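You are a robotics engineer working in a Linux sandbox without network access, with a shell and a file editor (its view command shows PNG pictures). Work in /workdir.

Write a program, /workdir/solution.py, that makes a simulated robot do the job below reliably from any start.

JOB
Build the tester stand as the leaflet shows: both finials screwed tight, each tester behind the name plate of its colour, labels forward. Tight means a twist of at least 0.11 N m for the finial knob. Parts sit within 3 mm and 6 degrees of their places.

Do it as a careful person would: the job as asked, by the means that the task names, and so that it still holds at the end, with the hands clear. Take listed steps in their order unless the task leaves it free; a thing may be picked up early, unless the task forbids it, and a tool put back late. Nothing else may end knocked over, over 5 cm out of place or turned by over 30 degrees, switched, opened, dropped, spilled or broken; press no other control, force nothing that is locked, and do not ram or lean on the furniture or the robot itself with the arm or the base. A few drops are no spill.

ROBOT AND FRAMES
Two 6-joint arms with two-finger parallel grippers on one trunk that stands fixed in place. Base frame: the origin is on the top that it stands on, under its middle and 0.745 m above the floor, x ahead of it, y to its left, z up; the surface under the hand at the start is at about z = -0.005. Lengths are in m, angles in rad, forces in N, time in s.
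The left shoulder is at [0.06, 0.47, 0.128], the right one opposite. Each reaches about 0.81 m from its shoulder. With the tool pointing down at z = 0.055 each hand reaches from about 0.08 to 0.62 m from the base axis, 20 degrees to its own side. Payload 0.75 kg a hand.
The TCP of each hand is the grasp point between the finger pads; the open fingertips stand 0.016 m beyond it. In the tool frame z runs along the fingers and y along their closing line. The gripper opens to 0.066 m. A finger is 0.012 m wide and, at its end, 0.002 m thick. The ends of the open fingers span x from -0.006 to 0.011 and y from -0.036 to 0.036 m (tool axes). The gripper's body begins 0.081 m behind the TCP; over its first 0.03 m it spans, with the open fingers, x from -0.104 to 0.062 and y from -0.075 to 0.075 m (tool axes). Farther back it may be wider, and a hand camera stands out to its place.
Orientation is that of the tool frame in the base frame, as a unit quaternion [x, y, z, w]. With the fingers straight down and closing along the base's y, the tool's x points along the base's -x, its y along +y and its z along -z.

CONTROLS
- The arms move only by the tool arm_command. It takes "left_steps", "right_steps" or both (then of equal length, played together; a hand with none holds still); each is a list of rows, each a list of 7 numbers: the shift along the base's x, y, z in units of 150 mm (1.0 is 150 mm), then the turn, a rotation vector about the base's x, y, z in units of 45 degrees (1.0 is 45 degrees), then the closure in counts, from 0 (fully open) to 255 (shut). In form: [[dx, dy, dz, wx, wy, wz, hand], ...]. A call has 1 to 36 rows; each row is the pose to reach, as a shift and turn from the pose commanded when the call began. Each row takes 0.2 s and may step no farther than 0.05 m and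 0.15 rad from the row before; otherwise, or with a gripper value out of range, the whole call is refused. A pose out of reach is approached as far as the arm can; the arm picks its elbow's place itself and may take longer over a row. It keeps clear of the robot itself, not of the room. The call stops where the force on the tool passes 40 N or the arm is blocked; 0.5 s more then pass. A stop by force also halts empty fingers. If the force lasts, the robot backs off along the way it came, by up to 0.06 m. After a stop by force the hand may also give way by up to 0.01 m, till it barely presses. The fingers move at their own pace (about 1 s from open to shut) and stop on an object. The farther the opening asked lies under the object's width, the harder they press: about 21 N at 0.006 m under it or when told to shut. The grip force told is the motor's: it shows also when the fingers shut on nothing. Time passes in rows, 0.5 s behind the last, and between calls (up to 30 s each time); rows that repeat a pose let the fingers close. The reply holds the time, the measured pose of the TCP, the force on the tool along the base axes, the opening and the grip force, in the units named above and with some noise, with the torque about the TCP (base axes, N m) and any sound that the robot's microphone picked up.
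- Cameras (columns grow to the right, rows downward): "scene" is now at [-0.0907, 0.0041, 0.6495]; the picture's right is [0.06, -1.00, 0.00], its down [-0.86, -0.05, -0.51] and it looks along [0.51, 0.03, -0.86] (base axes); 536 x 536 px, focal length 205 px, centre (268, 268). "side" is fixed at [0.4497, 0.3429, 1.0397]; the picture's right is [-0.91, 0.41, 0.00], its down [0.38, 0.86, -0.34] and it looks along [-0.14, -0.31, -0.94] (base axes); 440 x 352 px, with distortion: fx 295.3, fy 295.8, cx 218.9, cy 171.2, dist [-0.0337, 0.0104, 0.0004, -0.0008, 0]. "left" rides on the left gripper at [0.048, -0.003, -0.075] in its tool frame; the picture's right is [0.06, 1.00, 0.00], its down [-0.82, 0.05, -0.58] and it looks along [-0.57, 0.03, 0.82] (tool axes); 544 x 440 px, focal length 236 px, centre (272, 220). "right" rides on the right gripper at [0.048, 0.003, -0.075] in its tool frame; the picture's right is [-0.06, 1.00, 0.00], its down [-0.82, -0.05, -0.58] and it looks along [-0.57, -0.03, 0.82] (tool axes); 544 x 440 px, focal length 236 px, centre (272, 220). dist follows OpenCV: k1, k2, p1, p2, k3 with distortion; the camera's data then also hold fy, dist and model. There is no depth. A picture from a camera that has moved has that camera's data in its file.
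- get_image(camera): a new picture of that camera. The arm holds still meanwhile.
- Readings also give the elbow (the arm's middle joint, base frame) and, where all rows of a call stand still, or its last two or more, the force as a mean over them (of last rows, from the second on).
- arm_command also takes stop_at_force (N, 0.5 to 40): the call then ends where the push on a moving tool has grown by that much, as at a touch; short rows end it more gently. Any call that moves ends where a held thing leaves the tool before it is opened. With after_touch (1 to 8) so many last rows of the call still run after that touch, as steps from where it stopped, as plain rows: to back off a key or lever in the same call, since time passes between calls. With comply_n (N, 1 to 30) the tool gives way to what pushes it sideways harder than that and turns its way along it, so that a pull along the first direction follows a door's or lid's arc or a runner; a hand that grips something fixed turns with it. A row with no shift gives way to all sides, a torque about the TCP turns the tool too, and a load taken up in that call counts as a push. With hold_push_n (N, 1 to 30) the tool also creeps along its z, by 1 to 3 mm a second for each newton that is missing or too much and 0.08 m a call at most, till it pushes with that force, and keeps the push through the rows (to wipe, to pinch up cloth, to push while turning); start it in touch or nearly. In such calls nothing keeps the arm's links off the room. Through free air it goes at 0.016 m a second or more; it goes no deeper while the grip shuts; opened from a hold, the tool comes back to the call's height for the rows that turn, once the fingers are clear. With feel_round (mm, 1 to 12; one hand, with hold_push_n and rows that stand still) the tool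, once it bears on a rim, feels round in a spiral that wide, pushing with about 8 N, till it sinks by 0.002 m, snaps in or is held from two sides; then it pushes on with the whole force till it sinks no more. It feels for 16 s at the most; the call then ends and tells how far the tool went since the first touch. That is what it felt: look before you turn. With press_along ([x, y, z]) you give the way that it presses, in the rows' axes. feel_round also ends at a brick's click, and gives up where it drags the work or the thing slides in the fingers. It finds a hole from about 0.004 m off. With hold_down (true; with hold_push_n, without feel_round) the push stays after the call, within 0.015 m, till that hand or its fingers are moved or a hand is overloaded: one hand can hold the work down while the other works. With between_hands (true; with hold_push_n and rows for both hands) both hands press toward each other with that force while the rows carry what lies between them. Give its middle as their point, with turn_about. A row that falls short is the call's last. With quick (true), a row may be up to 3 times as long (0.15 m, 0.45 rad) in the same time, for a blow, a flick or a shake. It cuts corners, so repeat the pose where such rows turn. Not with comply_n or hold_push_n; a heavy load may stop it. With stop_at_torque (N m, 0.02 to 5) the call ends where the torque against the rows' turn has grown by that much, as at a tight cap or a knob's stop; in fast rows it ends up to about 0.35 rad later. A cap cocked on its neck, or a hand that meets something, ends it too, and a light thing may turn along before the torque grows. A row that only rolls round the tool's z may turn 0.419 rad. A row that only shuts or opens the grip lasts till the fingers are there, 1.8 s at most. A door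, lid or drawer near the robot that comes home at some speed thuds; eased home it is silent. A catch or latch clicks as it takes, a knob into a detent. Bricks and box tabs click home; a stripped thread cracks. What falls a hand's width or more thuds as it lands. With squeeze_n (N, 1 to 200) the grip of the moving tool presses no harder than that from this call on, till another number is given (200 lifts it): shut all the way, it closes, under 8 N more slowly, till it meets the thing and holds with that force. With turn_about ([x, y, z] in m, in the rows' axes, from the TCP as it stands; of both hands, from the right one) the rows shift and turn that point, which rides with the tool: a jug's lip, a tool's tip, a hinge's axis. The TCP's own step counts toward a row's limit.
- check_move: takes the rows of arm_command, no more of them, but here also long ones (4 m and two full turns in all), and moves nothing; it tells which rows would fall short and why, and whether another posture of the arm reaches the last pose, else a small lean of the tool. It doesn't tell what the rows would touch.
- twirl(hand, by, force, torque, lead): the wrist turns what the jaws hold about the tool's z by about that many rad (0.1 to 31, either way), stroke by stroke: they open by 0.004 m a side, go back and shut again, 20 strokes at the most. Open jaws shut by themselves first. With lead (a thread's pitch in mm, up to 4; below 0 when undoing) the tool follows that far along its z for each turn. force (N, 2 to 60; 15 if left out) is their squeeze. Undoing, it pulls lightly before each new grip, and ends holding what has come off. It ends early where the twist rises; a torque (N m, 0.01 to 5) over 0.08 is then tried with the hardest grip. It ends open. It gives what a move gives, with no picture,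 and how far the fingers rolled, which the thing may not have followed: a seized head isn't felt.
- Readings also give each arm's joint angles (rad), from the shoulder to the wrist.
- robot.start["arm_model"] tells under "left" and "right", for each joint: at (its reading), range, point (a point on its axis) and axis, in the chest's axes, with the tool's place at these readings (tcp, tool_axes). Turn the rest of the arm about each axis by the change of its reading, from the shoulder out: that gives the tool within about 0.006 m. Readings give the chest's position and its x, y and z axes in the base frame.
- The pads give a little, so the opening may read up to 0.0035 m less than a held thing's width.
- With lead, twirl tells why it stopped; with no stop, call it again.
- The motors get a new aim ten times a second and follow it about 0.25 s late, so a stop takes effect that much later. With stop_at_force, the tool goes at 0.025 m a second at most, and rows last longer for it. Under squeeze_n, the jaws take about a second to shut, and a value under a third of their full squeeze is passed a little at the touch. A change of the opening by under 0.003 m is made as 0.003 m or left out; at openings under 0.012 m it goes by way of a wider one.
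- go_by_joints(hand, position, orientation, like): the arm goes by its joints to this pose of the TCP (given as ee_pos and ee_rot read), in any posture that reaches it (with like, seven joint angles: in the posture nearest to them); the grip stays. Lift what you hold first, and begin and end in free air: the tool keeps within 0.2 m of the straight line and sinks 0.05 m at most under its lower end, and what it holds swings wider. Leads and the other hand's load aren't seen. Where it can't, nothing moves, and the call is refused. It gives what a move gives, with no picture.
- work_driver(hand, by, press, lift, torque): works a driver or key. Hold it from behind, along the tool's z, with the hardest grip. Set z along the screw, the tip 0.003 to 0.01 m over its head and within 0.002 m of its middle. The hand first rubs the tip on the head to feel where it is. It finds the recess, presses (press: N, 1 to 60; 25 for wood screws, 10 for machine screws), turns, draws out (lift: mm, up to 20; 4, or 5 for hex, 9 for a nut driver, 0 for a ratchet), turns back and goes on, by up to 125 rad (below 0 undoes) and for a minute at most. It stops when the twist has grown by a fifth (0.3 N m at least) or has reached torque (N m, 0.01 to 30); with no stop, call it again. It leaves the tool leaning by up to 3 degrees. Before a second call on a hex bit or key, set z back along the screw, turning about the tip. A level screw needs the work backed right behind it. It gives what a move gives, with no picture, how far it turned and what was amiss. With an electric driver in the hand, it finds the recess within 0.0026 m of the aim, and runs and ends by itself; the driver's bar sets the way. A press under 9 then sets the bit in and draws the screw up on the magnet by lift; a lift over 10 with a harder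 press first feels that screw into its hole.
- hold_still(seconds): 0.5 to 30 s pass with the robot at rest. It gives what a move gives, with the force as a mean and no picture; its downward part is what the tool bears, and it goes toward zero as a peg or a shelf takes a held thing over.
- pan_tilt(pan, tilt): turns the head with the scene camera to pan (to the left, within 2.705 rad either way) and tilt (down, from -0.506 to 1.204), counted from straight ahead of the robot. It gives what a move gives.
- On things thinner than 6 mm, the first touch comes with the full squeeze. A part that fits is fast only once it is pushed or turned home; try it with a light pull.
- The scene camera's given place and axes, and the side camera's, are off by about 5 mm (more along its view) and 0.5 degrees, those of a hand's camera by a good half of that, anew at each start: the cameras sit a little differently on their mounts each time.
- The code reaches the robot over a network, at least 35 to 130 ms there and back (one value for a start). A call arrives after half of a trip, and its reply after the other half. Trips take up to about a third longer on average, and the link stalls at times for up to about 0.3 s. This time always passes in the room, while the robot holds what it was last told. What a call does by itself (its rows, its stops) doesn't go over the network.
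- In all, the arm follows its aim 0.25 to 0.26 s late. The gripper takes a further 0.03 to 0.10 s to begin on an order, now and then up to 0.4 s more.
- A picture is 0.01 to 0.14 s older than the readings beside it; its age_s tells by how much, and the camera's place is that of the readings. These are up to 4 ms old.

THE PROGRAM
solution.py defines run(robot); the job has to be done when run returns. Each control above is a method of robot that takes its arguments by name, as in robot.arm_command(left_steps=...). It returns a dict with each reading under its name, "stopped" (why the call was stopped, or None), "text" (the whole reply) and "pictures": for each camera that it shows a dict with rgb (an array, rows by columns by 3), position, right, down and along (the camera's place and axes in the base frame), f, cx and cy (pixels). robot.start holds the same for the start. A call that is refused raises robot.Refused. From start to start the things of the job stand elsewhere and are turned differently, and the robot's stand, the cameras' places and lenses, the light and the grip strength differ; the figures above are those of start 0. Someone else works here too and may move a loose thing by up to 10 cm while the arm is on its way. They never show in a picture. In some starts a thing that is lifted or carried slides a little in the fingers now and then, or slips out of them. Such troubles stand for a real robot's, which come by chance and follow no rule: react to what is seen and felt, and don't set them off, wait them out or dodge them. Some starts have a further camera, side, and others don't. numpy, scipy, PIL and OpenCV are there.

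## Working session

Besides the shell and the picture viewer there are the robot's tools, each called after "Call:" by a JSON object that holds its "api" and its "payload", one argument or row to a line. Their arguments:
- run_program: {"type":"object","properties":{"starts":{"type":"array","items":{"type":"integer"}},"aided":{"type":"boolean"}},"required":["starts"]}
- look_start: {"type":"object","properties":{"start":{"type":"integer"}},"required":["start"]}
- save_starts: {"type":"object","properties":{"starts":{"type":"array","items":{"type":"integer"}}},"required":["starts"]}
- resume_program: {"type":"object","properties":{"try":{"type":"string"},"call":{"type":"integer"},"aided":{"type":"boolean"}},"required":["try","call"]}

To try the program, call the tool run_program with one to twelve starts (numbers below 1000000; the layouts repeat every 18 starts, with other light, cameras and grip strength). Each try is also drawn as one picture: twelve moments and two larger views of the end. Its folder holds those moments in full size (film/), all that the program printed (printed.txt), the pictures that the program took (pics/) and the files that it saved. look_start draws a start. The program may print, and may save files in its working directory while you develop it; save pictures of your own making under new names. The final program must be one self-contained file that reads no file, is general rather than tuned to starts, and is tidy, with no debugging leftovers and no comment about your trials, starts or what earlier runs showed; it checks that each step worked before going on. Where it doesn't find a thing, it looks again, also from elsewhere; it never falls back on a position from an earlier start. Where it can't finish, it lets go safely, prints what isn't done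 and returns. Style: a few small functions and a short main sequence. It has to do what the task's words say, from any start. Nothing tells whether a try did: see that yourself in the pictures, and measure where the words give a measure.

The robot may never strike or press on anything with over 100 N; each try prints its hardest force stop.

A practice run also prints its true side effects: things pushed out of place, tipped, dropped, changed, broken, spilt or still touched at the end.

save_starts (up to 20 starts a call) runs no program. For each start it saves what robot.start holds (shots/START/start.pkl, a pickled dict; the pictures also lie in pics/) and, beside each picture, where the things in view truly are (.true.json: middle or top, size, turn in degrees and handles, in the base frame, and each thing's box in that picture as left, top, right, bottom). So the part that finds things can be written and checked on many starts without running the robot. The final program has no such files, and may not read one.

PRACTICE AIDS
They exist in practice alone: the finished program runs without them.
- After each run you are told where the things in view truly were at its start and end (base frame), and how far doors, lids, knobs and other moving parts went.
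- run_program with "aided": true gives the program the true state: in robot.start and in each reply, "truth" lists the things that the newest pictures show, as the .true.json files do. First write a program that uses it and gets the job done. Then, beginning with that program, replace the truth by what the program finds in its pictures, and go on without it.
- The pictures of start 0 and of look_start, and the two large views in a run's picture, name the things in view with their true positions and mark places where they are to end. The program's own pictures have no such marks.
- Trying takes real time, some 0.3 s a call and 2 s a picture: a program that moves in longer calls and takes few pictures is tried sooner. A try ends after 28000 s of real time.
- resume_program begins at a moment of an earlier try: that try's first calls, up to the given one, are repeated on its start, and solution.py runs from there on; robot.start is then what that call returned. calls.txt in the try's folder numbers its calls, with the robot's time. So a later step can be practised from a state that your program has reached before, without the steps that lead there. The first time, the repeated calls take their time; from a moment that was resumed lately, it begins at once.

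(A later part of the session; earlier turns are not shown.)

```bash
cd /workdir && cat src/c_vision.py src/d_kinematics.py
```

```text
# ---------------------------------------------------------------- pictures

class View:
    """A picture with its camera's pose and the parts of the robot that may be in the way."""

    def __init__(self, picture, pose, screens=()):
        self.pose, self.screens = pose, list(screens)
        self.focal, self.centre = picture["f"], np.array([picture["cx"], picture["cy"]]) - 0.5
        self.rgb = cv2.GaussianBlur(np.asarray(picture["rgb"], np.float32), (0, 0), 0.7)
        self.size = np.array(self.rgb.shape[1::-1])
        self.tone = np.log(self.rgb + 40)
        dx, dy = (cv2.Sobel(self.tone, -1, *order) / 8 for order in ((1, 0), (0, 1)))
        doubled = np.dstack([(dx * dx - dy * dy).sum(2), (2 * dx * dy).sum(2)])
        doubled /= (dx * dx + dy * dy).sum(2, keepdims=True) + 0.035 ** 2
        self.edge_fields = {blur: cv2.GaussianBlur(doubled, (0, 0), blur) for blur in (0.7, 1.5, 3, 5)}

    def correct(self, pose):
        self.screens = [(shape, pose @ inv(self.pose) @ at) for shape, at in self.screens]
        self.pose = pose

    def project(self, points):
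        local = (points - self.pose[:3, 3]) @ self.pose[:3, :3]
        return local[..., :2] / np.maximum(local[..., 2:], 1e-3) * self.focal + self.centre

    def sees(self, points, screens):
        """Which points lie in the picture and behind none of the (shape, pose) screens."""
        pixels = self.project(points)
        seen = ((pixels > 3) & (pixels < self.size - 4)).all(1)
        for shape, pose in self.screens + list(screens):
            back = inv(pose)
            seen[seen] = ~shape.hides(apply(back, self.pose[:3, 3]), apply(back, points[seen]), 1.0)
        return seen

    def likeness(self, points, hue):
        """How well each row of points shows this hue, or black if it is None."""
        h, s, v = cv2.split(cv2.cvtColor(sample(self.rgb, self.project(points)) / self.arm.white, cv2.COLOR_RGB2HSV))
        if hue is None:
            return np.clip((0.4 - v) / 0.15, 0, 1).mean(1)
        return (np.clip(s / 0.3, 0, 1) * np.exp(-(((h - hue + 180) % 360 - 180) / 30) ** 4)).mean(1)


def sample(image, pixels):
    return cv2.remap(image, pixels.astype(np.float32), None, cv2.INTER_LINEAR)


class Outline:
    """Points along the edges that a view shows of a shape, and how a twist in `frame` moves them."""

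    def __init__(self, view, shape, pose, frame=None, screens=None, most=500):
        eye = apply(inv(pose), view.pose[:3, 3])
        a, b, one, other = shape.edges.transpose(1, 0, 2)
        facing = np.array([(unit(eye - a) * normal).sum(1) for normal in (one, other)])
        shown = (facing.prod(0) < 0) | (facing.min(0) > 0.2 * shape.is_mark) & (shape.is_mark | shape.is_sharp)
        a, along = a[shown], (b - a)[shown]
        ends = np.r_[0, np.cumsum(norm(unit(a - eye) - unit(a + along - eye), axis=1) * view.focal + 1e-6)]
        places = np.interp(np.arange(1, ends[-1], max(2.5, ends[-1] / most)), ends, np.arange(len(ends)))
        edge = places.astype(int)
        points = a[edge] + along[edge] * (places - edge)[:, None]
        seen = ~shape.hides(eye, points, -0.2 - shape.sunk)
        if screens is not None:
            seen &= view.sees(apply(pose, points), screens)
        points, edge = points[seen], edge[seen]
        self.view, self.is_mark = view, shape.is_mark[shown][edge]
        self.points = apply(pose, points)
        self.pixels = view.project(self.points)
        self.tangent = unit(view.project(apply(pose, points + 0.01 * unit(along[edge]))) - self.pixels)
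        self.normal = self.tangent[:, ::-1] * [-1, 1]
        if frame is not None:
            local = apply(inv(frame), self.points)
            self.motion = np.array([view.project(apply(frame @ twist(step), local)) - self.pixels
                                    for step in np.eye(6) * 1e-5]) / 1e-5

    def agreement(self, pixels, blur):
        """For each set of pixels, how many of the points lie there on an edge of their direction."""
        x, y = self.normal.T
        field = sample(self.view.edge_fields[blur], pixels)
        return field.reshape(len(pixels), -1) @ np.c_[x * x - y * y, 2 * x * y].ravel().astype(np.float32)

    def measure(self, reach):
        """Per point: its motion across the edge, the offset of the picture's edge, and a weight."""
        steps = np.arange(-reach - 0.5, reach + 0.6, 0.25)
        line = self.pixels[:, None] + self.normal[:, None] * steps[:, None]
        profile = sum(sample(self.view.tone, line + k * self.tangent[:, None]) for k in (-1, 0, 1)) / 3
        level = np.exp(profile)
        rise = (level[:, 4:] - level[:, :-4]) / level.mean(1, keepdims=True)
        strength = norm(rise, axis=2) * (~self.is_mark[:, None] | (rise.sum(2) > 0))
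        steps = steps[2:-2]
        peak = (strength * np.exp(-0.5 * (steps / reach) ** 2)).argmax(1)
        top = strength[np.arange(len(peak)), peak]
        crest = np.maximum(strength - 0.6 * top[:, None], 1e-9) * (abs(steps - steps[peak, None]) < 1.3)
        weight = top ** 2 / (top ** 2 + 0.05 ** 2) * (abs(steps[peak]) < reach)
        return (self.motion * self.normal).sum(2).T, crest @ steps / crest.sum(1), weight


class Fit:
    """The pose near a guess at which a shape's edges match the views.

    `slack` tells how far the guess may be off, along and about the axes of `frame`. `quality`
    is the share of the visible edges that the pictures bear out.
    """

    def __init__(self, shape, guess, views, slack, screens=(), frame=None):
        self.shape, self.guess, self.views, self.slack, self.screens = shape, guess, views, slack, screens
        self.frame = guess if frame is None else frame
        self.offset, self.information = np.zeros(6), np.zeros((6, 6))
        self.move(0)
        if self.count:
            self.search()
        for reach in (3, 2, 2):
            if self.count:
                self.refine(reach)
        self.quality = sum(o.agreement(o.pixels[None], 0.7)[0] for o in self.outlines) / (self.count + 10)

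    def move(self, by):
        self.offset = self.offset + by
        frame = self.frame @ twist(self.offset)
        self.pose = frame @ inv(self.frame) @ self.guess
        outlines = [Outline(view, self.shape, self.pose, frame, self.screens) for view in self.views]
        self.outlines = [outline for outline in outlines if len(outline.pixels)]
        self.count = sum(len(outline.pixels) for outline in self.outlines)

    def search(self):
        """Narrows a cloud of random twists down on ever less blurred edges."""
        blur = max(np.median(norm(o.motion.T * self.slack, axis=(0, 2))) for o in self.outlines) / 2
        mean, scatter = np.zeros(6), np.eye(6)
        for level in [b for b in (5, 5, 3, 3, 1.5) if b < blur] + [1.5, 0.7]:
            cloud = mean + RNG.normal(size=(1500 if level > 2 else 400, 6)) @ np.linalg.cholesky(scatter).T
            score = sum(o.agreement(o.pixels + np.tensordot(cloud * self.slack, o.motion, 1), level)
                        for o in self.outlines)
            best = cloud[np.argsort(-score * np.exp(-0.01 * (cloud ** 2).sum(1)))[:25]]
            mean, scatter = best[:8].mean(0), 1.5 * np.cov(best.T) + 1e-6 * np.eye(6)
        self.move(mean * self.slack)

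    def refine(self, reach):
        motion, offset, weight = map(np.concatenate, zip(*[o.measure(reach) for o in self.outlines]))
        step = np.zeros(6)
        for _ in range(5):
            trust = weight / (1 + ((offset - motion @ step) / (reach / 4)) ** 2) / 0.7 ** 2
            self.information = motion.T @ (motion * trust[:, None])
            step = np.linalg.solve(self.information + np.diag(self.slack ** -2.),
                                   motion.T @ (offset * trust) - self.offset / self.slack ** 2)
        self.move(step)



def grid(reach, step):
    """Level shifts out to a reach along x and y."""
    return np.array(list(product(*[np.arange(-far, far + 1, step) for far in np.broadcast_to(reach, 2)], [0.])))


def sweep(shape, poses, shifts, views, blur, most, screens=(), hues=()):
    """How well the views' edges bear out each pose (rows) after each shift (columns)."""
    middles = np.mean([apply(pose, shape.middle) for pose in poses], axis=0) + shifts
    shown = [(view, view.sees(middles, screens)) for view in views]
    shown = sorted(shown, key=lambda entry: -entry[1].mean() / norm(entry[0].pose[:3, 3] - middles.mean(0)))[:6]
    scores = np.zeros((len(poses), len(shifts)))
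    for (view, seen), (score, pose) in product(shown, zip(scores, poses)):
        if seen.any():
            outline = Outline(view, shape, shift(*shifts[seen].mean(0)) @ pose, most=most)
            pixels = view.project(outline.points + (shifts[seen] - shifts[seen].mean(0))[:, None])
            colour = np.prod([0.2 + view.likeness(apply(pose, shape.core) + shifts[seen, None], hue) for hue in hues], axis=0)
            score[seen] += colour * outline.agreement(pixels, blur) / len(outline.points)
    return scores / (1 + sum(seen for _, seen in shown))

# ---------------------------------------------------------------- kinematics

UPPER_ARM, FOREARM, HAND_LENGTH = (59.6, 0., 300.), 300., 199.7
JOINT_RANGE = np.array([[-3.05, -1.81, 0.04, -3.05, 0.2, -3.05], [3.05, 1.22, 3.1, 3.05, 2.19, 3.05]])
# Usual sizes of an arm's errors: joint zeros, sag, base place, link lengths, camera mount.
ERROR_SIZES = np.r_[0.03, 0.015, 0.02, [0.05] * 3, [2e-5] * 4, [3.] * 3, [1.] * 2, spread(3, 0.3)]


def pointing(azimuth, tilt, roll=0.):
    """A tool that points down, tilted towards an azimuth. Unrolled, its camera looks that way."""
    return turn(z=azimuth) @ turn(y=180 - tilt) @ turn(z=roll)


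class Linkage:
    """An arm's geometry: as its motors read it, and with its calibrated errors."""

    def __init__(self, shoulder):
        self.shoulder = np.array(shoulder, float)
        self.errors = np.zeros(len(ERROR_SIZES))

    def chain(self, q, longer=(0, 0)):
        """Frames of the shoulder, elbow, forearm, wrist and tool."""
        shoulder = shift(*self.shoulder) @ turn(z=q[0] / DEG) @ turn(y=q[1] / DEG)
        elbow = shoulder @ twist([*np.add(UPPER_ARM, [0, 0, longer[0]]), 0, q[2] - np.pi / 2, 0])
        forearm = elbow @ twist([FOREARM + longer[1], 0, 0, q[3], 0, 0])
        wrist = forearm @ turn(y=q[4] / DEG + 90)
        return shoulder, elbow, forearm, wrist, wrist @ twist([0, 0, HAND_LENGTH, 0, 0, q[5]])

    def read_pose(self, q):
        return self.chain(q)[-1]

    def read_joints(self, pose):
        """The joint angles that read as this pose, elbow up; out of reach, the arm is stretched."""
        x, y, z = apply(pose, [0, 0, -HAND_LENGTH]) - self.shoulder
        upper, span = norm(UPPER_ARM), norm([x, y, z])
        crank = np.arctan2(UPPER_ARM[0], UPPER_ARM[2])
        at_shoulder = np.arccos(np.clip((upper ** 2 + span ** 2 - FOREARM ** 2) / (2 * upper * span), -1, 1))
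        bend = np.arccos(np.clip((span ** 2 - upper ** 2 - FOREARM ** 2) / (2 * upper * FOREARM), -1, 1))
        q = [np.arctan2(y, x), np.arctan2(np.hypot(x, y), z) - at_shoulder - crank, bend + crank]
        r = turn(y=90 - (q[1] + q[2]) / DEG) @ turn(z=-q[0] / DEG) @ pose
        return np.r_[q, np.arctan2(r[1, 2], -r[2, 2]), np.arccos(np.clip(r[0, 2], -1, 1)), np.arctan2(r[0, 1], -r[0, 0])]

    def true_pose(self, q):
        zeros, sag, base, longer, _ = np.split(self.errors, [6, 10, 13, 15])
        *joints, tool = self.chain(q)
        arms = [(joint[:2, axis], tool[:2, 3] - joint[:2, 3]) for joint, axis in zip(joints, (1, 1, 0, 1))]
        levers = [axis[1] * out[0] - axis[0] * out[1] for axis, out in arms]
        return shift(*base) @ self.chain(q + zeros + np.r_[0, sag * levers, 0], longer)[-1]

    def joints_for(self, pose, rounds=3):
        """The joint readings at which the tool truly has this pose."""
        wish = pose
        for _ in range(rounds):
            q = self.read_joints(wish) - self.errors[:6]
            wish = moved(wish, difference(pose, self.true_pose(q)))
        return self.read_joints(wish) - self.errors[:6]

    def allows(self, q, margin=0.):
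        """Whether the joints are in range, with the elbow well short of straight."""
        return q[2] > 0.5 + 2 * margin and (q > JOINT_RANGE[0] + margin).all() and (q < JOINT_RANGE[1] - margin).all()
```

```bash
cd /workdir && cat src/e_arm.py src/f_cell.py
```

```text
# ---------------------------------------------------------------- an arm

OPEN = 66.
TRAVEL_GAP = 25.
FRICTION_LEAD = np.array([5, 11, 9, 1.5, 2, 3]) * 1e-3  # how far each joint trails its aim, rad
CLEAR_SIGHT = np.array([-0.33, 0, 0.94])  # the camera's ray that passes the fingertips, tool axes


def camera_pose(picture):
    axes = Rotation.from_matrix(np.c_[picture["right"], picture["down"], picture["along"]])
    return twist(np.r_[np.multiply(picture["position"], 1000), axes.as_rotvec()])


def hand_solids(tool, width):
    return [(FINGER, tool @ np.diag([1, side, 1, 1]) @ shift(y=width / 2)) for side in (1, -1)] + [(PALM, tool)]


class Arm:
    """Moves an arm by its true poses, making up for the give and friction of its joints."""

    def __init__(self, cell, side, sign):
        self.cell, self.side, self.sign = cell, side, sign
        self.links = Linkage((60, 470 * sign, 128))
        self.home = self.links.read_joints(shift(290, 420 * sign, 300) @ pointing(0, 5))
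        self.mount = inv(self.reading) @ camera_pose(cell.readings["pictures"][side])
        self.aim, self.bias, self.lead = self.q, np.zeros(6), np.zeros(6)
        self.opening, self.load, self.grip = OPEN, None, None
        self.white = np.full(3, 180, np.float32)

    @property
    def reading(self):
        place, quaternion = (self.cell.readings[self.side + name] for name in ("_ee_pos", "_ee_rot"))
        return twist(np.r_[np.multiply(place, 1000), Rotation.from_quat(quaternion).as_rotvec()])

    @property
    def q(self):
        return self.links.read_joints(self.reading)

    @property
    def pose(self):
        return self.links.true_pose(self.q)

    @property
    def width(self):
        return 1000 * self.cell.readings[self.side + "_gripper_width"]

    @property
    def other(self):
        return self.cell.arms[self.sign > 0]

    def camera(self, q):
        return self.links.true_pose(q) @ self.mount @ twist(self.links.errors[-6:])

    def bearing(self, point):
        x, y, _ = point - self.links.shoulder
        return np.arctan2(y, x) / DEG

    def solids(self, q, width=None):
        """The hand, what it holds and the links."""
        tool = self.links.true_pose(q)
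        held = [(self.load.shape, tool @ self.grip)] if self.load else []
        upper, _, lower, *_ = self.links.chain(q + self.links.errors[:6])
        return hand_solids(tool, width or self.width) + held + [(LOWER_LINK, lower), (UPPER_LINK, upper)]

    def between(self, a, b, step):
        """Joint angles from a to b, at most `step` apart for the tool."""
        move = difference(self.links.read_pose(b), self.links.read_pose(a))
        count = int(np.ceil(max(norm(move[:3]) / step, norm(move[3:]) / 0.14, abs(b - a).max() / 0.2)))
        stops = np.linspace(a, b, count + 1)
        return [b] if count < 2 else [q for pair in zip(stops, stops[1:]) for q in self.between(*pair, step)]

    def follow(self, path, step=40, rest=2, **options):
        """Goes through a list of joint angles, then stands still for `rest` rows."""
        aims, last = [self.aim], self.q
        for q in path:
            self.lead = np.clip(self.lead + FRICTION_LEAD * (q - last) / 1e-3, -FRICTION_LEAD, FRICTION_LEAD)
            aims += self.between(aims[-1], q + self.bias + self.lead, step)
            last = q
        aims = aims[1:] + aims[-1:] * rest
        for chunk in np.array_split(aims, 1 + (len(aims) - 1) // 36):
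            start = self.links.read_pose(self.aim)
            moves = [difference(self.links.read_pose(q), start) / np.repeat([150, 45 * DEG], 3) for q in chunk]
            rows = [move.tolist() + [round(255 * (1 - self.opening / OPEN))] for move in moves]
            reply = self.cell.call("arm_command", **{self.side + "_steps": rows}, **options)
            self.aim = chunk[-1]
            if reply["stopped"] or "out of reach" in reply["text"]:
                self.rebase()
                raise Trouble(f"the {self.side} arm was stopped ({reply['stopped']})")

    def rebase(self):
        self.aim, self.bias, self.lead = self.q, np.zeros(6), np.zeros(6)

    def slide(self, pose, step=15, **options):
        """Moves the tool in a straight line."""
        start = self.pose
        move = difference(pose, start)
        shares = np.linspace(0, 1, 2 + int(norm(move[:3]) / step))[1:]
        self.follow([self.links.joints_for(moved(start, move * share)) for share in shares], **options)

    def settle(self, pose, within=0.5, point=(0, 0, 0)):
        """Corrects the aim in free air till a point of the tool is where this pose puts it."""
        goal = self.links.joints_for(pose)
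        for _ in range(8):
            self.bias = self.aim - self.q - self.lead
            miss = (apply(self.pose, point) - apply(pose, point)) * [1, 1, 0.4]
            if norm(miss) < within and norm(difference(pose, self.pose)[3:]) < within * DEG:
                break
            self.follow([goal])

    def route(self, goal):
        """A way to these joint angles that keeps clear of everything."""
        start, others = self.q, self.cell.obstacles(self)
        ends = [(q, self.cell.gap(self.solids(q), others, TRAVEL_GAP) - 2) for q in (start, goal)]

        def is_clear(q):
            needed = min(TRAVEL_GAP, *[gap + 60 * norm((q - end)[:3]) for end, gap in ends])
            return self.cell.gap(self.solids(q), others, needed) >= needed

        def raised(q, by):
            q = self.links.read_joints(shift(*by) @ self.links.read_pose(q))
            return np.clip(q, np.maximum(JOINT_RANGE[0] + 0.1, [-9, -9, 0.55, -9, -9, -9]), JOINT_RANGE[1] - 0.1)

        for attempt in range(150):
            lifts = [0, 0, 40 * (attempt % 7)] + RNG.normal(size=(2, 3)) * 6 * (attempt // 7)
            stops = [start] + [raised(q, lift) for q, lift in zip((start, goal), lifts) if attempt] + [goal]
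            path = [q for pair in zip(stops, stops[1:]) for q in self.between(*pair, 20)]
            if all(map(is_clear, RNG.permutation(path))):
                return stops[1:]
        raise Trouble(f"no free way for the {self.side} arm")

    def travel(self, goal):
        stops = [self.q] + self.route(goal)
        path = stops[:1] + [q for pair in zip(stops, stops[1:]) for q in self.between(*pair, 35)]
        self.follow(path[1:-1] + [goal + (path[-2] - goal) * share for share in (0.4, 0.1, 0)], step=48)
        self.bias = self.aim - self.q - self.lead

    def park(self):
        if abs(self.q - self.home).max() > 0.1:
            self.travel(self.home)

    def photograph(self):
        picture = self.cell.robot.get_image(camera=self.side)["pictures"][self.side]
        q = self.links.read_joints(camera_pose(picture) @ inv(self.mount))
        fingers = hand_solids(self.links.true_pose(q), self.width)[:2]
        view = View(picture, self.camera(q), fingers + self.other.solids(self.other.q))
        view.arm, view.q = self, q
        return view

    def look_at(self, target, distance, swing=0., tilt=0., roll=0.):
        """A picture of a point from the nearest free stand to the one given."""
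        others = self.cell.obstacles(self)
        self.opening = OPEN
        for attempt in range(600):
            far, side, lean, spin = [distance, swing, tilt, roll] + RNG.normal(size=4) * [5, 4, 2, 4] * attempt ** 0.5
            tool = pointing(self.bearing(target) + side, lean, spin)
            q = self.links.joints_for(shift(*target - apply(tool, self.mount[:3, 3] + far * CLEAR_SIGHT)) @ tool, 0)
            if self.links.allows(q, 0.1) and self.cell.gap(self.solids(q, OPEN), others, TRAVEL_GAP) >= TRAVEL_GAP:
                eye = self.camera(q)[:3, 3]
                sight = [eye, target + 35 * unit(eye - target)]
                if attempt > 300 or not any(shape.hides(apply(inv(pose), eye), apply(inv(pose), sight[1:]), 5)
                                            for shape, pose in others if shape is not UNEXPLORED):
                    self.travel(q)
                    return self.photograph()
        raise Trouble(f"the {self.side} camera cannot get a view")


# ---------------------------------------------------------------- the workplace

HUES = {"amber": 38, "pink": 335, "green": 112, "blue": 208, "purple": 260}
BRASS, WALNUT, BLACK = 43, 20, None
POCKET_DEPTH, SOCKET_DEPTH, GROOVE_DEPTH, SLOT_DEPTH, WELL_DEPTH, STUD_LENGTH = 6, 20, 73, 10, 14, 8


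class Thing:
    """A part: where it is, and its seat, which lies `depth` deep under a point of its base."""

    def __init__(self, name, shape, hue=None, base=None, at=(0, 0, 0), depth=0):
        self.name, self.shape, self.hue = name, shape, hue
        self.base, self.seat, self.depth = base, shift(*at) @ shift(z=-depth), depth
        self.pose, self.sunk, self.holder, self.done = None, 0, None, False
        self.views = []


class Cell:
    """The robot and what it knows of the things before it."""

    def __init__(self, robot):
        self.robot, self.readings = robot, robot.start
        self.arms = [Arm(self, "left", 1), Arm(self, "right", -1)]
        plinth = self.plinth = Thing("plinth", PLINTH)
        riser = self.riser = Thing("riser", RISER, WALNUT, plinth, (0, 25, 32), POCKET_DEPTH)
        self.posts = [Thing(f"{side} post", POST, BRASS, plinth, (x, 70, 32), SOCKET_DEPTH)
                      for side, x in (("left", -112), ("right", 112))]
        self.header = Thing("header card", HEADER, BLACK, plinth, (0, 70, 221 - SOCKET_DEPTH), GROOVE_DEPTH)
        self.finials = [Thing(f"finial of the {post.name}", FINIAL, BRASS, post, (0, 0, 197), STUD_LENGTH)
                        for post in self.posts]
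        back, front = {"blue": -64, "purple": 64}, {"amber": -75, "pink": 0, "green": 75}
        self.plates = [Thing(f"{colour} plate", PLATE, HUES[colour], base, (x, y, z), SLOT_DEPTH)
                       for row, base, y, z in ((back, riser, -19.5, 36), (front, plinth, -72, 32))
                       for colour, x in reversed(row.items())]
        self.testers = [Thing(f"{colour} tester", TESTER, HUES[colour], base, (x, y, z), WELL_DEPTH)
                        for row, base, y, z in ((back, riser, 8, 36), (front, plinth, -37, 32))
                        for colour, x in row.items()]
        self.cup = Thing("blotter cup", CUP, BLACK, riser, (0, 8, 36), WELL_DEPTH)
        self.things = [plinth, riser, *self.posts, self.header, *self.finials, *self.plates,
                       self.testers[0], self.cup, *self.testers[1:]]
        self.scenery = [(POLE, shift())] + [(ARM_BASE, shift(*arm.links.shoulder[:2])) for arm in self.arms]
        self.table = 0.

    def call(self, control, **arguments):
        self.readings = getattr(self.robot, control)(**arguments)
        return self.readings

    def solids(self, *but):
        held = [arm.load for arm in self.arms]
        return self.scenery + [(t.shape, t.pose) for t in self.things if t.pose is not None and t not in (*but, *held)]

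    def obstacles(self, arm, *but):
        return self.solids(*but) + arm.other.solids(arm.other.q)

    def gap(self, solids, others, enough):
        lowest = min((shape.points @ pose[2, :3]).min() + pose[2, 3] for shape, pose in solids)
        return clearance(solids, others, min(enough, lowest - self.table))

    def move(self, thing, pose):
        """Notes a thing's new pose; what it holds goes with it."""
        for other in self.things:
            if other.holder is thing:
                self.move(other, pose @ inv(thing.pose) @ other.pose)
        thing.pose = pose

    def overview(self, pan=0.):
        self.call("pan_tilt", pan=pan, tilt=1.0)
        picture = self.robot.get_image(camera="scene")["pictures"]["scene"]
        return View(picture, camera_pose(picture), [solid for arm in self.arms for solid in arm.solids(arm.q)])
```

```bash
cd /workdir && cat src/g_finding.py src/h_survey.py
```

```text
# ---------------------------------------------------------------- finding things

def best_fit(shape, guesses, views, slack, screens=()):
    return max((Fit(shape, guess, views, slack, screens) for guess in guesses), key=lambda fit: fit.quality)


def find_large(shape, view, around, reach, angles, height_slack=0.):
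    """The best fit of an upright shape within reach of a point."""
    poses, shifts = [shift(*around) @ turn(z=angle) for angle in angles], grid(reach, 6)
    scores = sweep(shape, poses, shifts, [view], 0.7, 200)
    guesses = [shift(*shifts[scores[i].argmax()]) @ poses[i] for i in np.argsort(-scores.max(1))[:6]]
    return best_fit(shape, guesses, [view], spread([4, 4, height_slack], [0, 0, 2]))


def surface_height(cell, points, *but):
    """Height of the table, mat, plinth or riser under each point."""
    height = np.full(len(points), cell.table)
    for shape, pose in cell.solids(*but):
        if shape in (PLINTH, RISER, *MATS.values()):
            over = shape.distance(apply(inv(pose), points) * [1, 1, 0] + shape.middle) < 0
            height[over] = np.maximum(height[over], pose[2, 3] + 2 * shape.middle[2])
    return height


def resting(shape, attitude):
    """The pose in which a shape rests on the origin in this attitude."""
    x, y, _ = apply(attitude, shape.middle)
    return shift(-x, -y, -apply(attitude, shape.points)[:, 2].min()) @ attitude


def attitudes(shape, step):
    """The ways in which a shape can stand, and those in which it can lie."""
    headings = [turn(z=angle) for angle in range(0, 360, step)]
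    standing = {TESTER: [turn()], CUP: [turn()], FINIAL: [turn(), turn(x=180)], RISER: headings}
    return standing.get(shape, []), [level @ turn(x=-90) for level in headings]


def likely_poses(cell, thing, poses, views, around, reach):
    """The four shifts of these poses, within reach of a point, that the views bear out best."""
    step, blur = (3, 0.7) if thing.shape.radius < 30 else (4, 1.5)
    found = []
    for tile in grid(reach, 96) + around:
        shifts = tile + grid(48, step)
        shifts[:, 2] = surface_height(cell, shifts)
        scores = sweep(thing.shape, poses, shifts, views, blur, 40, cell.solids(), [thing.hue])
        found.append(np.c_[scores.max(0), scores.argmax(0), shifts])
    found = np.vstack(found)
    for _ in range(4):
        best = found[found[:, 0].argmax()]
        yield shift(*best[2:]) @ poses[int(best[1])]
        found = found[norm(found[:, 2:4] - best[2:4], axis=1) > 20]


def showing(cell, thing, pose, views):
    """The nearest views that would show the thing at this pose."""
    core = apply(pose, thing.shape.core)
    views = [view for view in views if view.sees(core, cell.solids(thing)).mean() > 0.4]
    return sorted(views, key=lambda view: norm(view.pose[:3, 3] - core[0]))[:6]


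def confirm(cell, thing, guesses, views, slack):
    """Takes the guess for the thing's pose at which outline and colour fit best, if they fit."""
    best = 0.4
    for guess in guesses:
        near = showing(cell, thing, guess, views)
        fit = Fit(thing.shape, guess, near, slack, cell.solids(thing), guess @ shift(*thing.shape.middle))
        colour = sum(view.likeness(apply(fit.pose, [thing.shape.core]), thing.hue)[0] for view in near) / (len(near) + 0.1)
        log("   ", thing.name, "colour %.2f" % colour, len(near), fit.pose[:3, 3], fit.pose[2, 2].round(2))  # LOG
        if fit.quality * min(1, colour / 0.35) > best:
            best, thing.pose, thing.views = fit.quality * min(1, colour / 0.35), fit.pose, near
    return best > 0.4


def find(cell, thing, views, around, reach):
    """Looks for a loose thing in the views."""
    thing.pose, thing.sunk, thing.holder, thing.done = None, 0, None, False
    for group in filter(None, attitudes(thing.shape, 10)):
        guesses = list(likely_poses(cell, thing, [resting(thing.shape, one) for one in group], views, around, reach))
        if thing.shape is RISER:
            guesses += [guess @ turn(z=180) for guess in guesses]
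        if confirm(cell, thing, guesses, views, spread(2, [2, 2, 0 if thing.shape in ROUND else 3])):
            return True
    return False


def read_label(cell, tester):
    """Turns a tester's pose about its axis so that its front is where its views show the label."""
    angles = np.arange(0, 360, 1.5)
    outward = np.c_[np.sin(angles * DEG), -np.cos(angles * DEG), 0 * angles]
    points = apply(tester.pose, 15 * outward[:, None] + np.outer(range(27, 52, 3), [0, 0, 1]))
    white = np.zeros(len(angles))
    for view in tester.views:
        ray = view.pose[:3, 3] - points[:, 4]
        facing = (outward @ tester.pose[:3, :3].T * unit(ray)).sum(1)
        weight = (np.maximum(facing - 0.25, 0) * 150 / norm(ray, axis=1)) ** 2
        seen = view.sees(points.reshape(-1, 3), cell.solids(tester)).reshape(len(angles), -1)
        white += weight * (seen * (1 - 2 * view.likeness(points.reshape(-1, 1, 3), tester.hue).reshape(seen.shape))).mean(1)
    score = (np.cos((angles[:, None] - angles) * DEG) > np.cos(68 * DEG)) @ white
    x, y, _ = np.exp(5 * (score - score.max())) @ outward
    tester.pose = tester.pose @ turn(z=np.arctan2(x, -y) / DEG)


def track(cell, thing, view, slack, screens=()):
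    """Corrects a thing's pose from a view that shows enough of it."""
    fit = Fit(thing.shape, thing.pose, [view], slack, cell.solids(thing) + list(screens))
    if fit.quality > 0.45 and fit.count > 60:
        cell.move(thing, fit.pose)
        return True
    return False


def search(cell, thing, around):
    """Looks for a thing that is not where it was thought: near a point, then everywhere."""
    thing.pose, views = None, []
    around = np.r_[around[:2], cell.table]
    nearer = cell.arms[int(around[1] < 0)]
    rounds = [(nearer, [(around, 270, swing, 10) for swing in (-60, 0, 60)], around, 144)]
    rounds += [(arm, [((330, 0, 0), 340, swing, 10) for swing in (-40, 40)] + SURVEY_STANDS[arm.side], (340, 0, 0), (288, 576))
               for arm in (nearer, nearer.other)]
    for arm, stands, middle, reach in rounds:
        arm.other.park()
        views += [arm.look_at(np.array(target), *stand) for target, *stand in stands]
        if find(cell, thing, views, middle, reach):
            return
    raise Trouble(f"the {thing.name} is not to be found")


# ---------------------------------------------------------------- the first look round

# Camera stands: distance, swing, tilt and roll, after the point looked at where there is one.
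CALIBRATION_STANDS = [(340, 0, 10, 0), (340, 50, 15, 0), (350, -50, 20, 30), (360, 0, 25, -80), (330, 0, 10, 110), (380, 20, 35, 10)]
SURVEY_STANDS = {
    "left": [((300, 260, 0), 350, 30, 0), ((300, 260, 0), 350, -30, 0), ((450, 200, 0), 370, 20, 10)],
    "right": [((200, -230, 0), 350, 20, -20), ((420, -230, 0), 360, -20, 0), ((480, -380, 0), 370, 0, 5),
              ((330, -330, 0), 350, 60, -5), ((300, -450, 0), 370, -80, 10), ((330, -300, 0), 400, -70, 22)]}
# The slots of the two trays, and the way that the stand faces the robot.
POST_SLOTS, HEADER_SLOTS = [(-75, 100), (75, 100)], [(0, 106)]
PLATE_SLOTS = [(-72, -41), (0, -41), (72, -41), (-40, -106), (40, -106)]
FACING = -90
ROUGHLY_FACING = range(FACING - 30, FACING + 31, 2)


def find_plinth(cell):
    """Finds the plinth and the table in the head's picture, which it returns."""
    for pan in (0., 0.3, -0.3):
        view = cell.overview(pan)
        fit = find_large(PLINTH, view, (300, 0, -5), (150, 200), range(0, 360, 5), height_slack=6)
        if fit.quality > 0.5:
            cell.plinth.pose = fit.pose
            cell.scenery.append((WALLS, find_large(TABLE, view, (310, 0, fit.pose[2, 3]), (120, 160), range(-105, -74)).pose))
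            return view
    raise Trouble("the plinth is not to be seen")


def sight_plinth(cell, view, slack):
    fit = Fit(PLINTH, cell.plinth.pose, [view], slack, frame=view.pose)
    if fit.quality < 0.55 or fit.count < 120:
        return []
    doubt = 9 * inv(fit.information + 1e-6 * np.eye(6)) + np.diag(spread(0.3, 0.06) ** 2)
    return [(view, inv(fit.pose) @ view.pose, np.linalg.cholesky(inv(doubt)).T)]


def calibrate(cell, sightings):
    """Solves for the arms' errors and the plinth's pose from (view, camera on plinth, weights)."""
    start = cell.plinth.pose

    def misfit(unknown):
        for arm, share in zip(cell.arms, unknown[4:].reshape(2, -1)):
            arm.links.errors = share * ERROR_SIZES
        cell.plinth.pose = start @ shift(*unknown[:3] * 30) @ turn(z=unknown[3] * 3)
        return np.concatenate([unknown] + [weights @ untwist(inv(view.arm.camera(view.q)) @ cell.plinth.pose @ seen)
                                           for view, seen, weights in sightings])

    known = np.concatenate([np.zeros(4)] + [arm.links.errors / ERROR_SIZES for arm in cell.arms])
    return misfit(least_squares(misfit, known, method="lm", max_nfev=200).x)[len(known):].reshape(-1, 6)


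def look_round(cell):
    """Calibrates both arms on the plinth and returns their views of the whole table."""
    sightings, views = [], []
    for arm in cell.arms:
        for stand in CALIBRATION_STANDS * 2:
            if sum(view.arm is arm for view, *_ in sightings) < len(CALIBRATION_STANDS):
                views.append(arm.look_at(apply(cell.plinth.pose, PLINTH.middle * 2), *stand))
                sightings += sight_plinth(cell, views[-1], spread(8, 3.5))
                calibrate(cell, sightings)
        for target, *stand in SURVEY_STANDS[arm.side]:
            views.append(arm.look_at(np.array(target), *stand))
            sightings += sight_plinth(cell, views[-1], spread(3, 0.7))
        arm.park()
        tops = [sample(view.rgb, view.project(apply(view.pose @ inv(seen), [grid((120, 80), 10) + [0, 0, 32]])))[0]
                for view, seen, _ in sightings if view.arm is arm]
        if len(tops) < 5:
            raise Trouble(f"the {arm.side} camera does not make out the plinth")
        arm.white = np.percentile(np.vstack(tops[:5]), 60, axis=0).astype(np.float32)
    log("calibration", calibrate(cell, sightings).std(1).round(1))  # LOG
    calibrate(cell, sightings)
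    for view in views:
        view.correct(view.arm.camera(view.q))
    return views


def survey(cell):
    """Finds the furniture and the parts; a part that is not found keeps no pose."""
    cell.scenery.insert(0, (UNEXPLORED, shift()))
    for arm in cell.arms:
        arm.slide(shift(z=50) @ arm.pose)
    for arm in cell.arms:
        arm.park()
    overview = find_plinth(cell)
    first_guess = cell.plinth.pose
    views = look_round(cell)
    correction = cell.plinth.pose @ inv(first_guess)
    overview.correct(correction @ overview.pose)
    cell.scenery = cell.scenery[1:-1] + [(WALLS, correction @ cell.scenery[-1][1])]
    cell.table = cell.plinth.pose[2, 3]
    for shape, x, y in ((LEAFLET, 530, 0), (MATS["left"], 330, 270), (MATS["right"], 330, -290)):
        rough = find_large(shape, overview, (x, y, cell.table), 150, ROUGHLY_FACING)
        cell.scenery.append((shape, Fit(shape, rough.pose, views, spread([5, 5, 0], [0, 0, 1]), cell.solids()).pose))
    for things, side, slots in ((cell.posts, "right", POST_SLOTS), ([cell.header], "left", HEADER_SLOTS),
                                (cell.plates, "left", PLATE_SLOTS)):
        free = [dict(cell.scenery)[MATS[side]] @ shift(x, y, 14 - SLOT_DEPTH) for x, y in slots]
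        for thing in things:
            if confirm(cell, thing, free[:1] if thing.shape is POST else free, views, spread([1.5, 1.5, 0.5], 0.7)):
                thing.sunk = SLOT_DEPTH
                free = [slot for slot in free if norm(slot[:3, 3] - thing.pose[:3, 3]) > 15]
    find(cell, cell.riser, views, (340, 300, 0), (144, 192))
    for thing in (*cell.testers, cell.cup, *cell.finials):
        find(cell, thing, views, (340, -180, 0), (240, 384))
```

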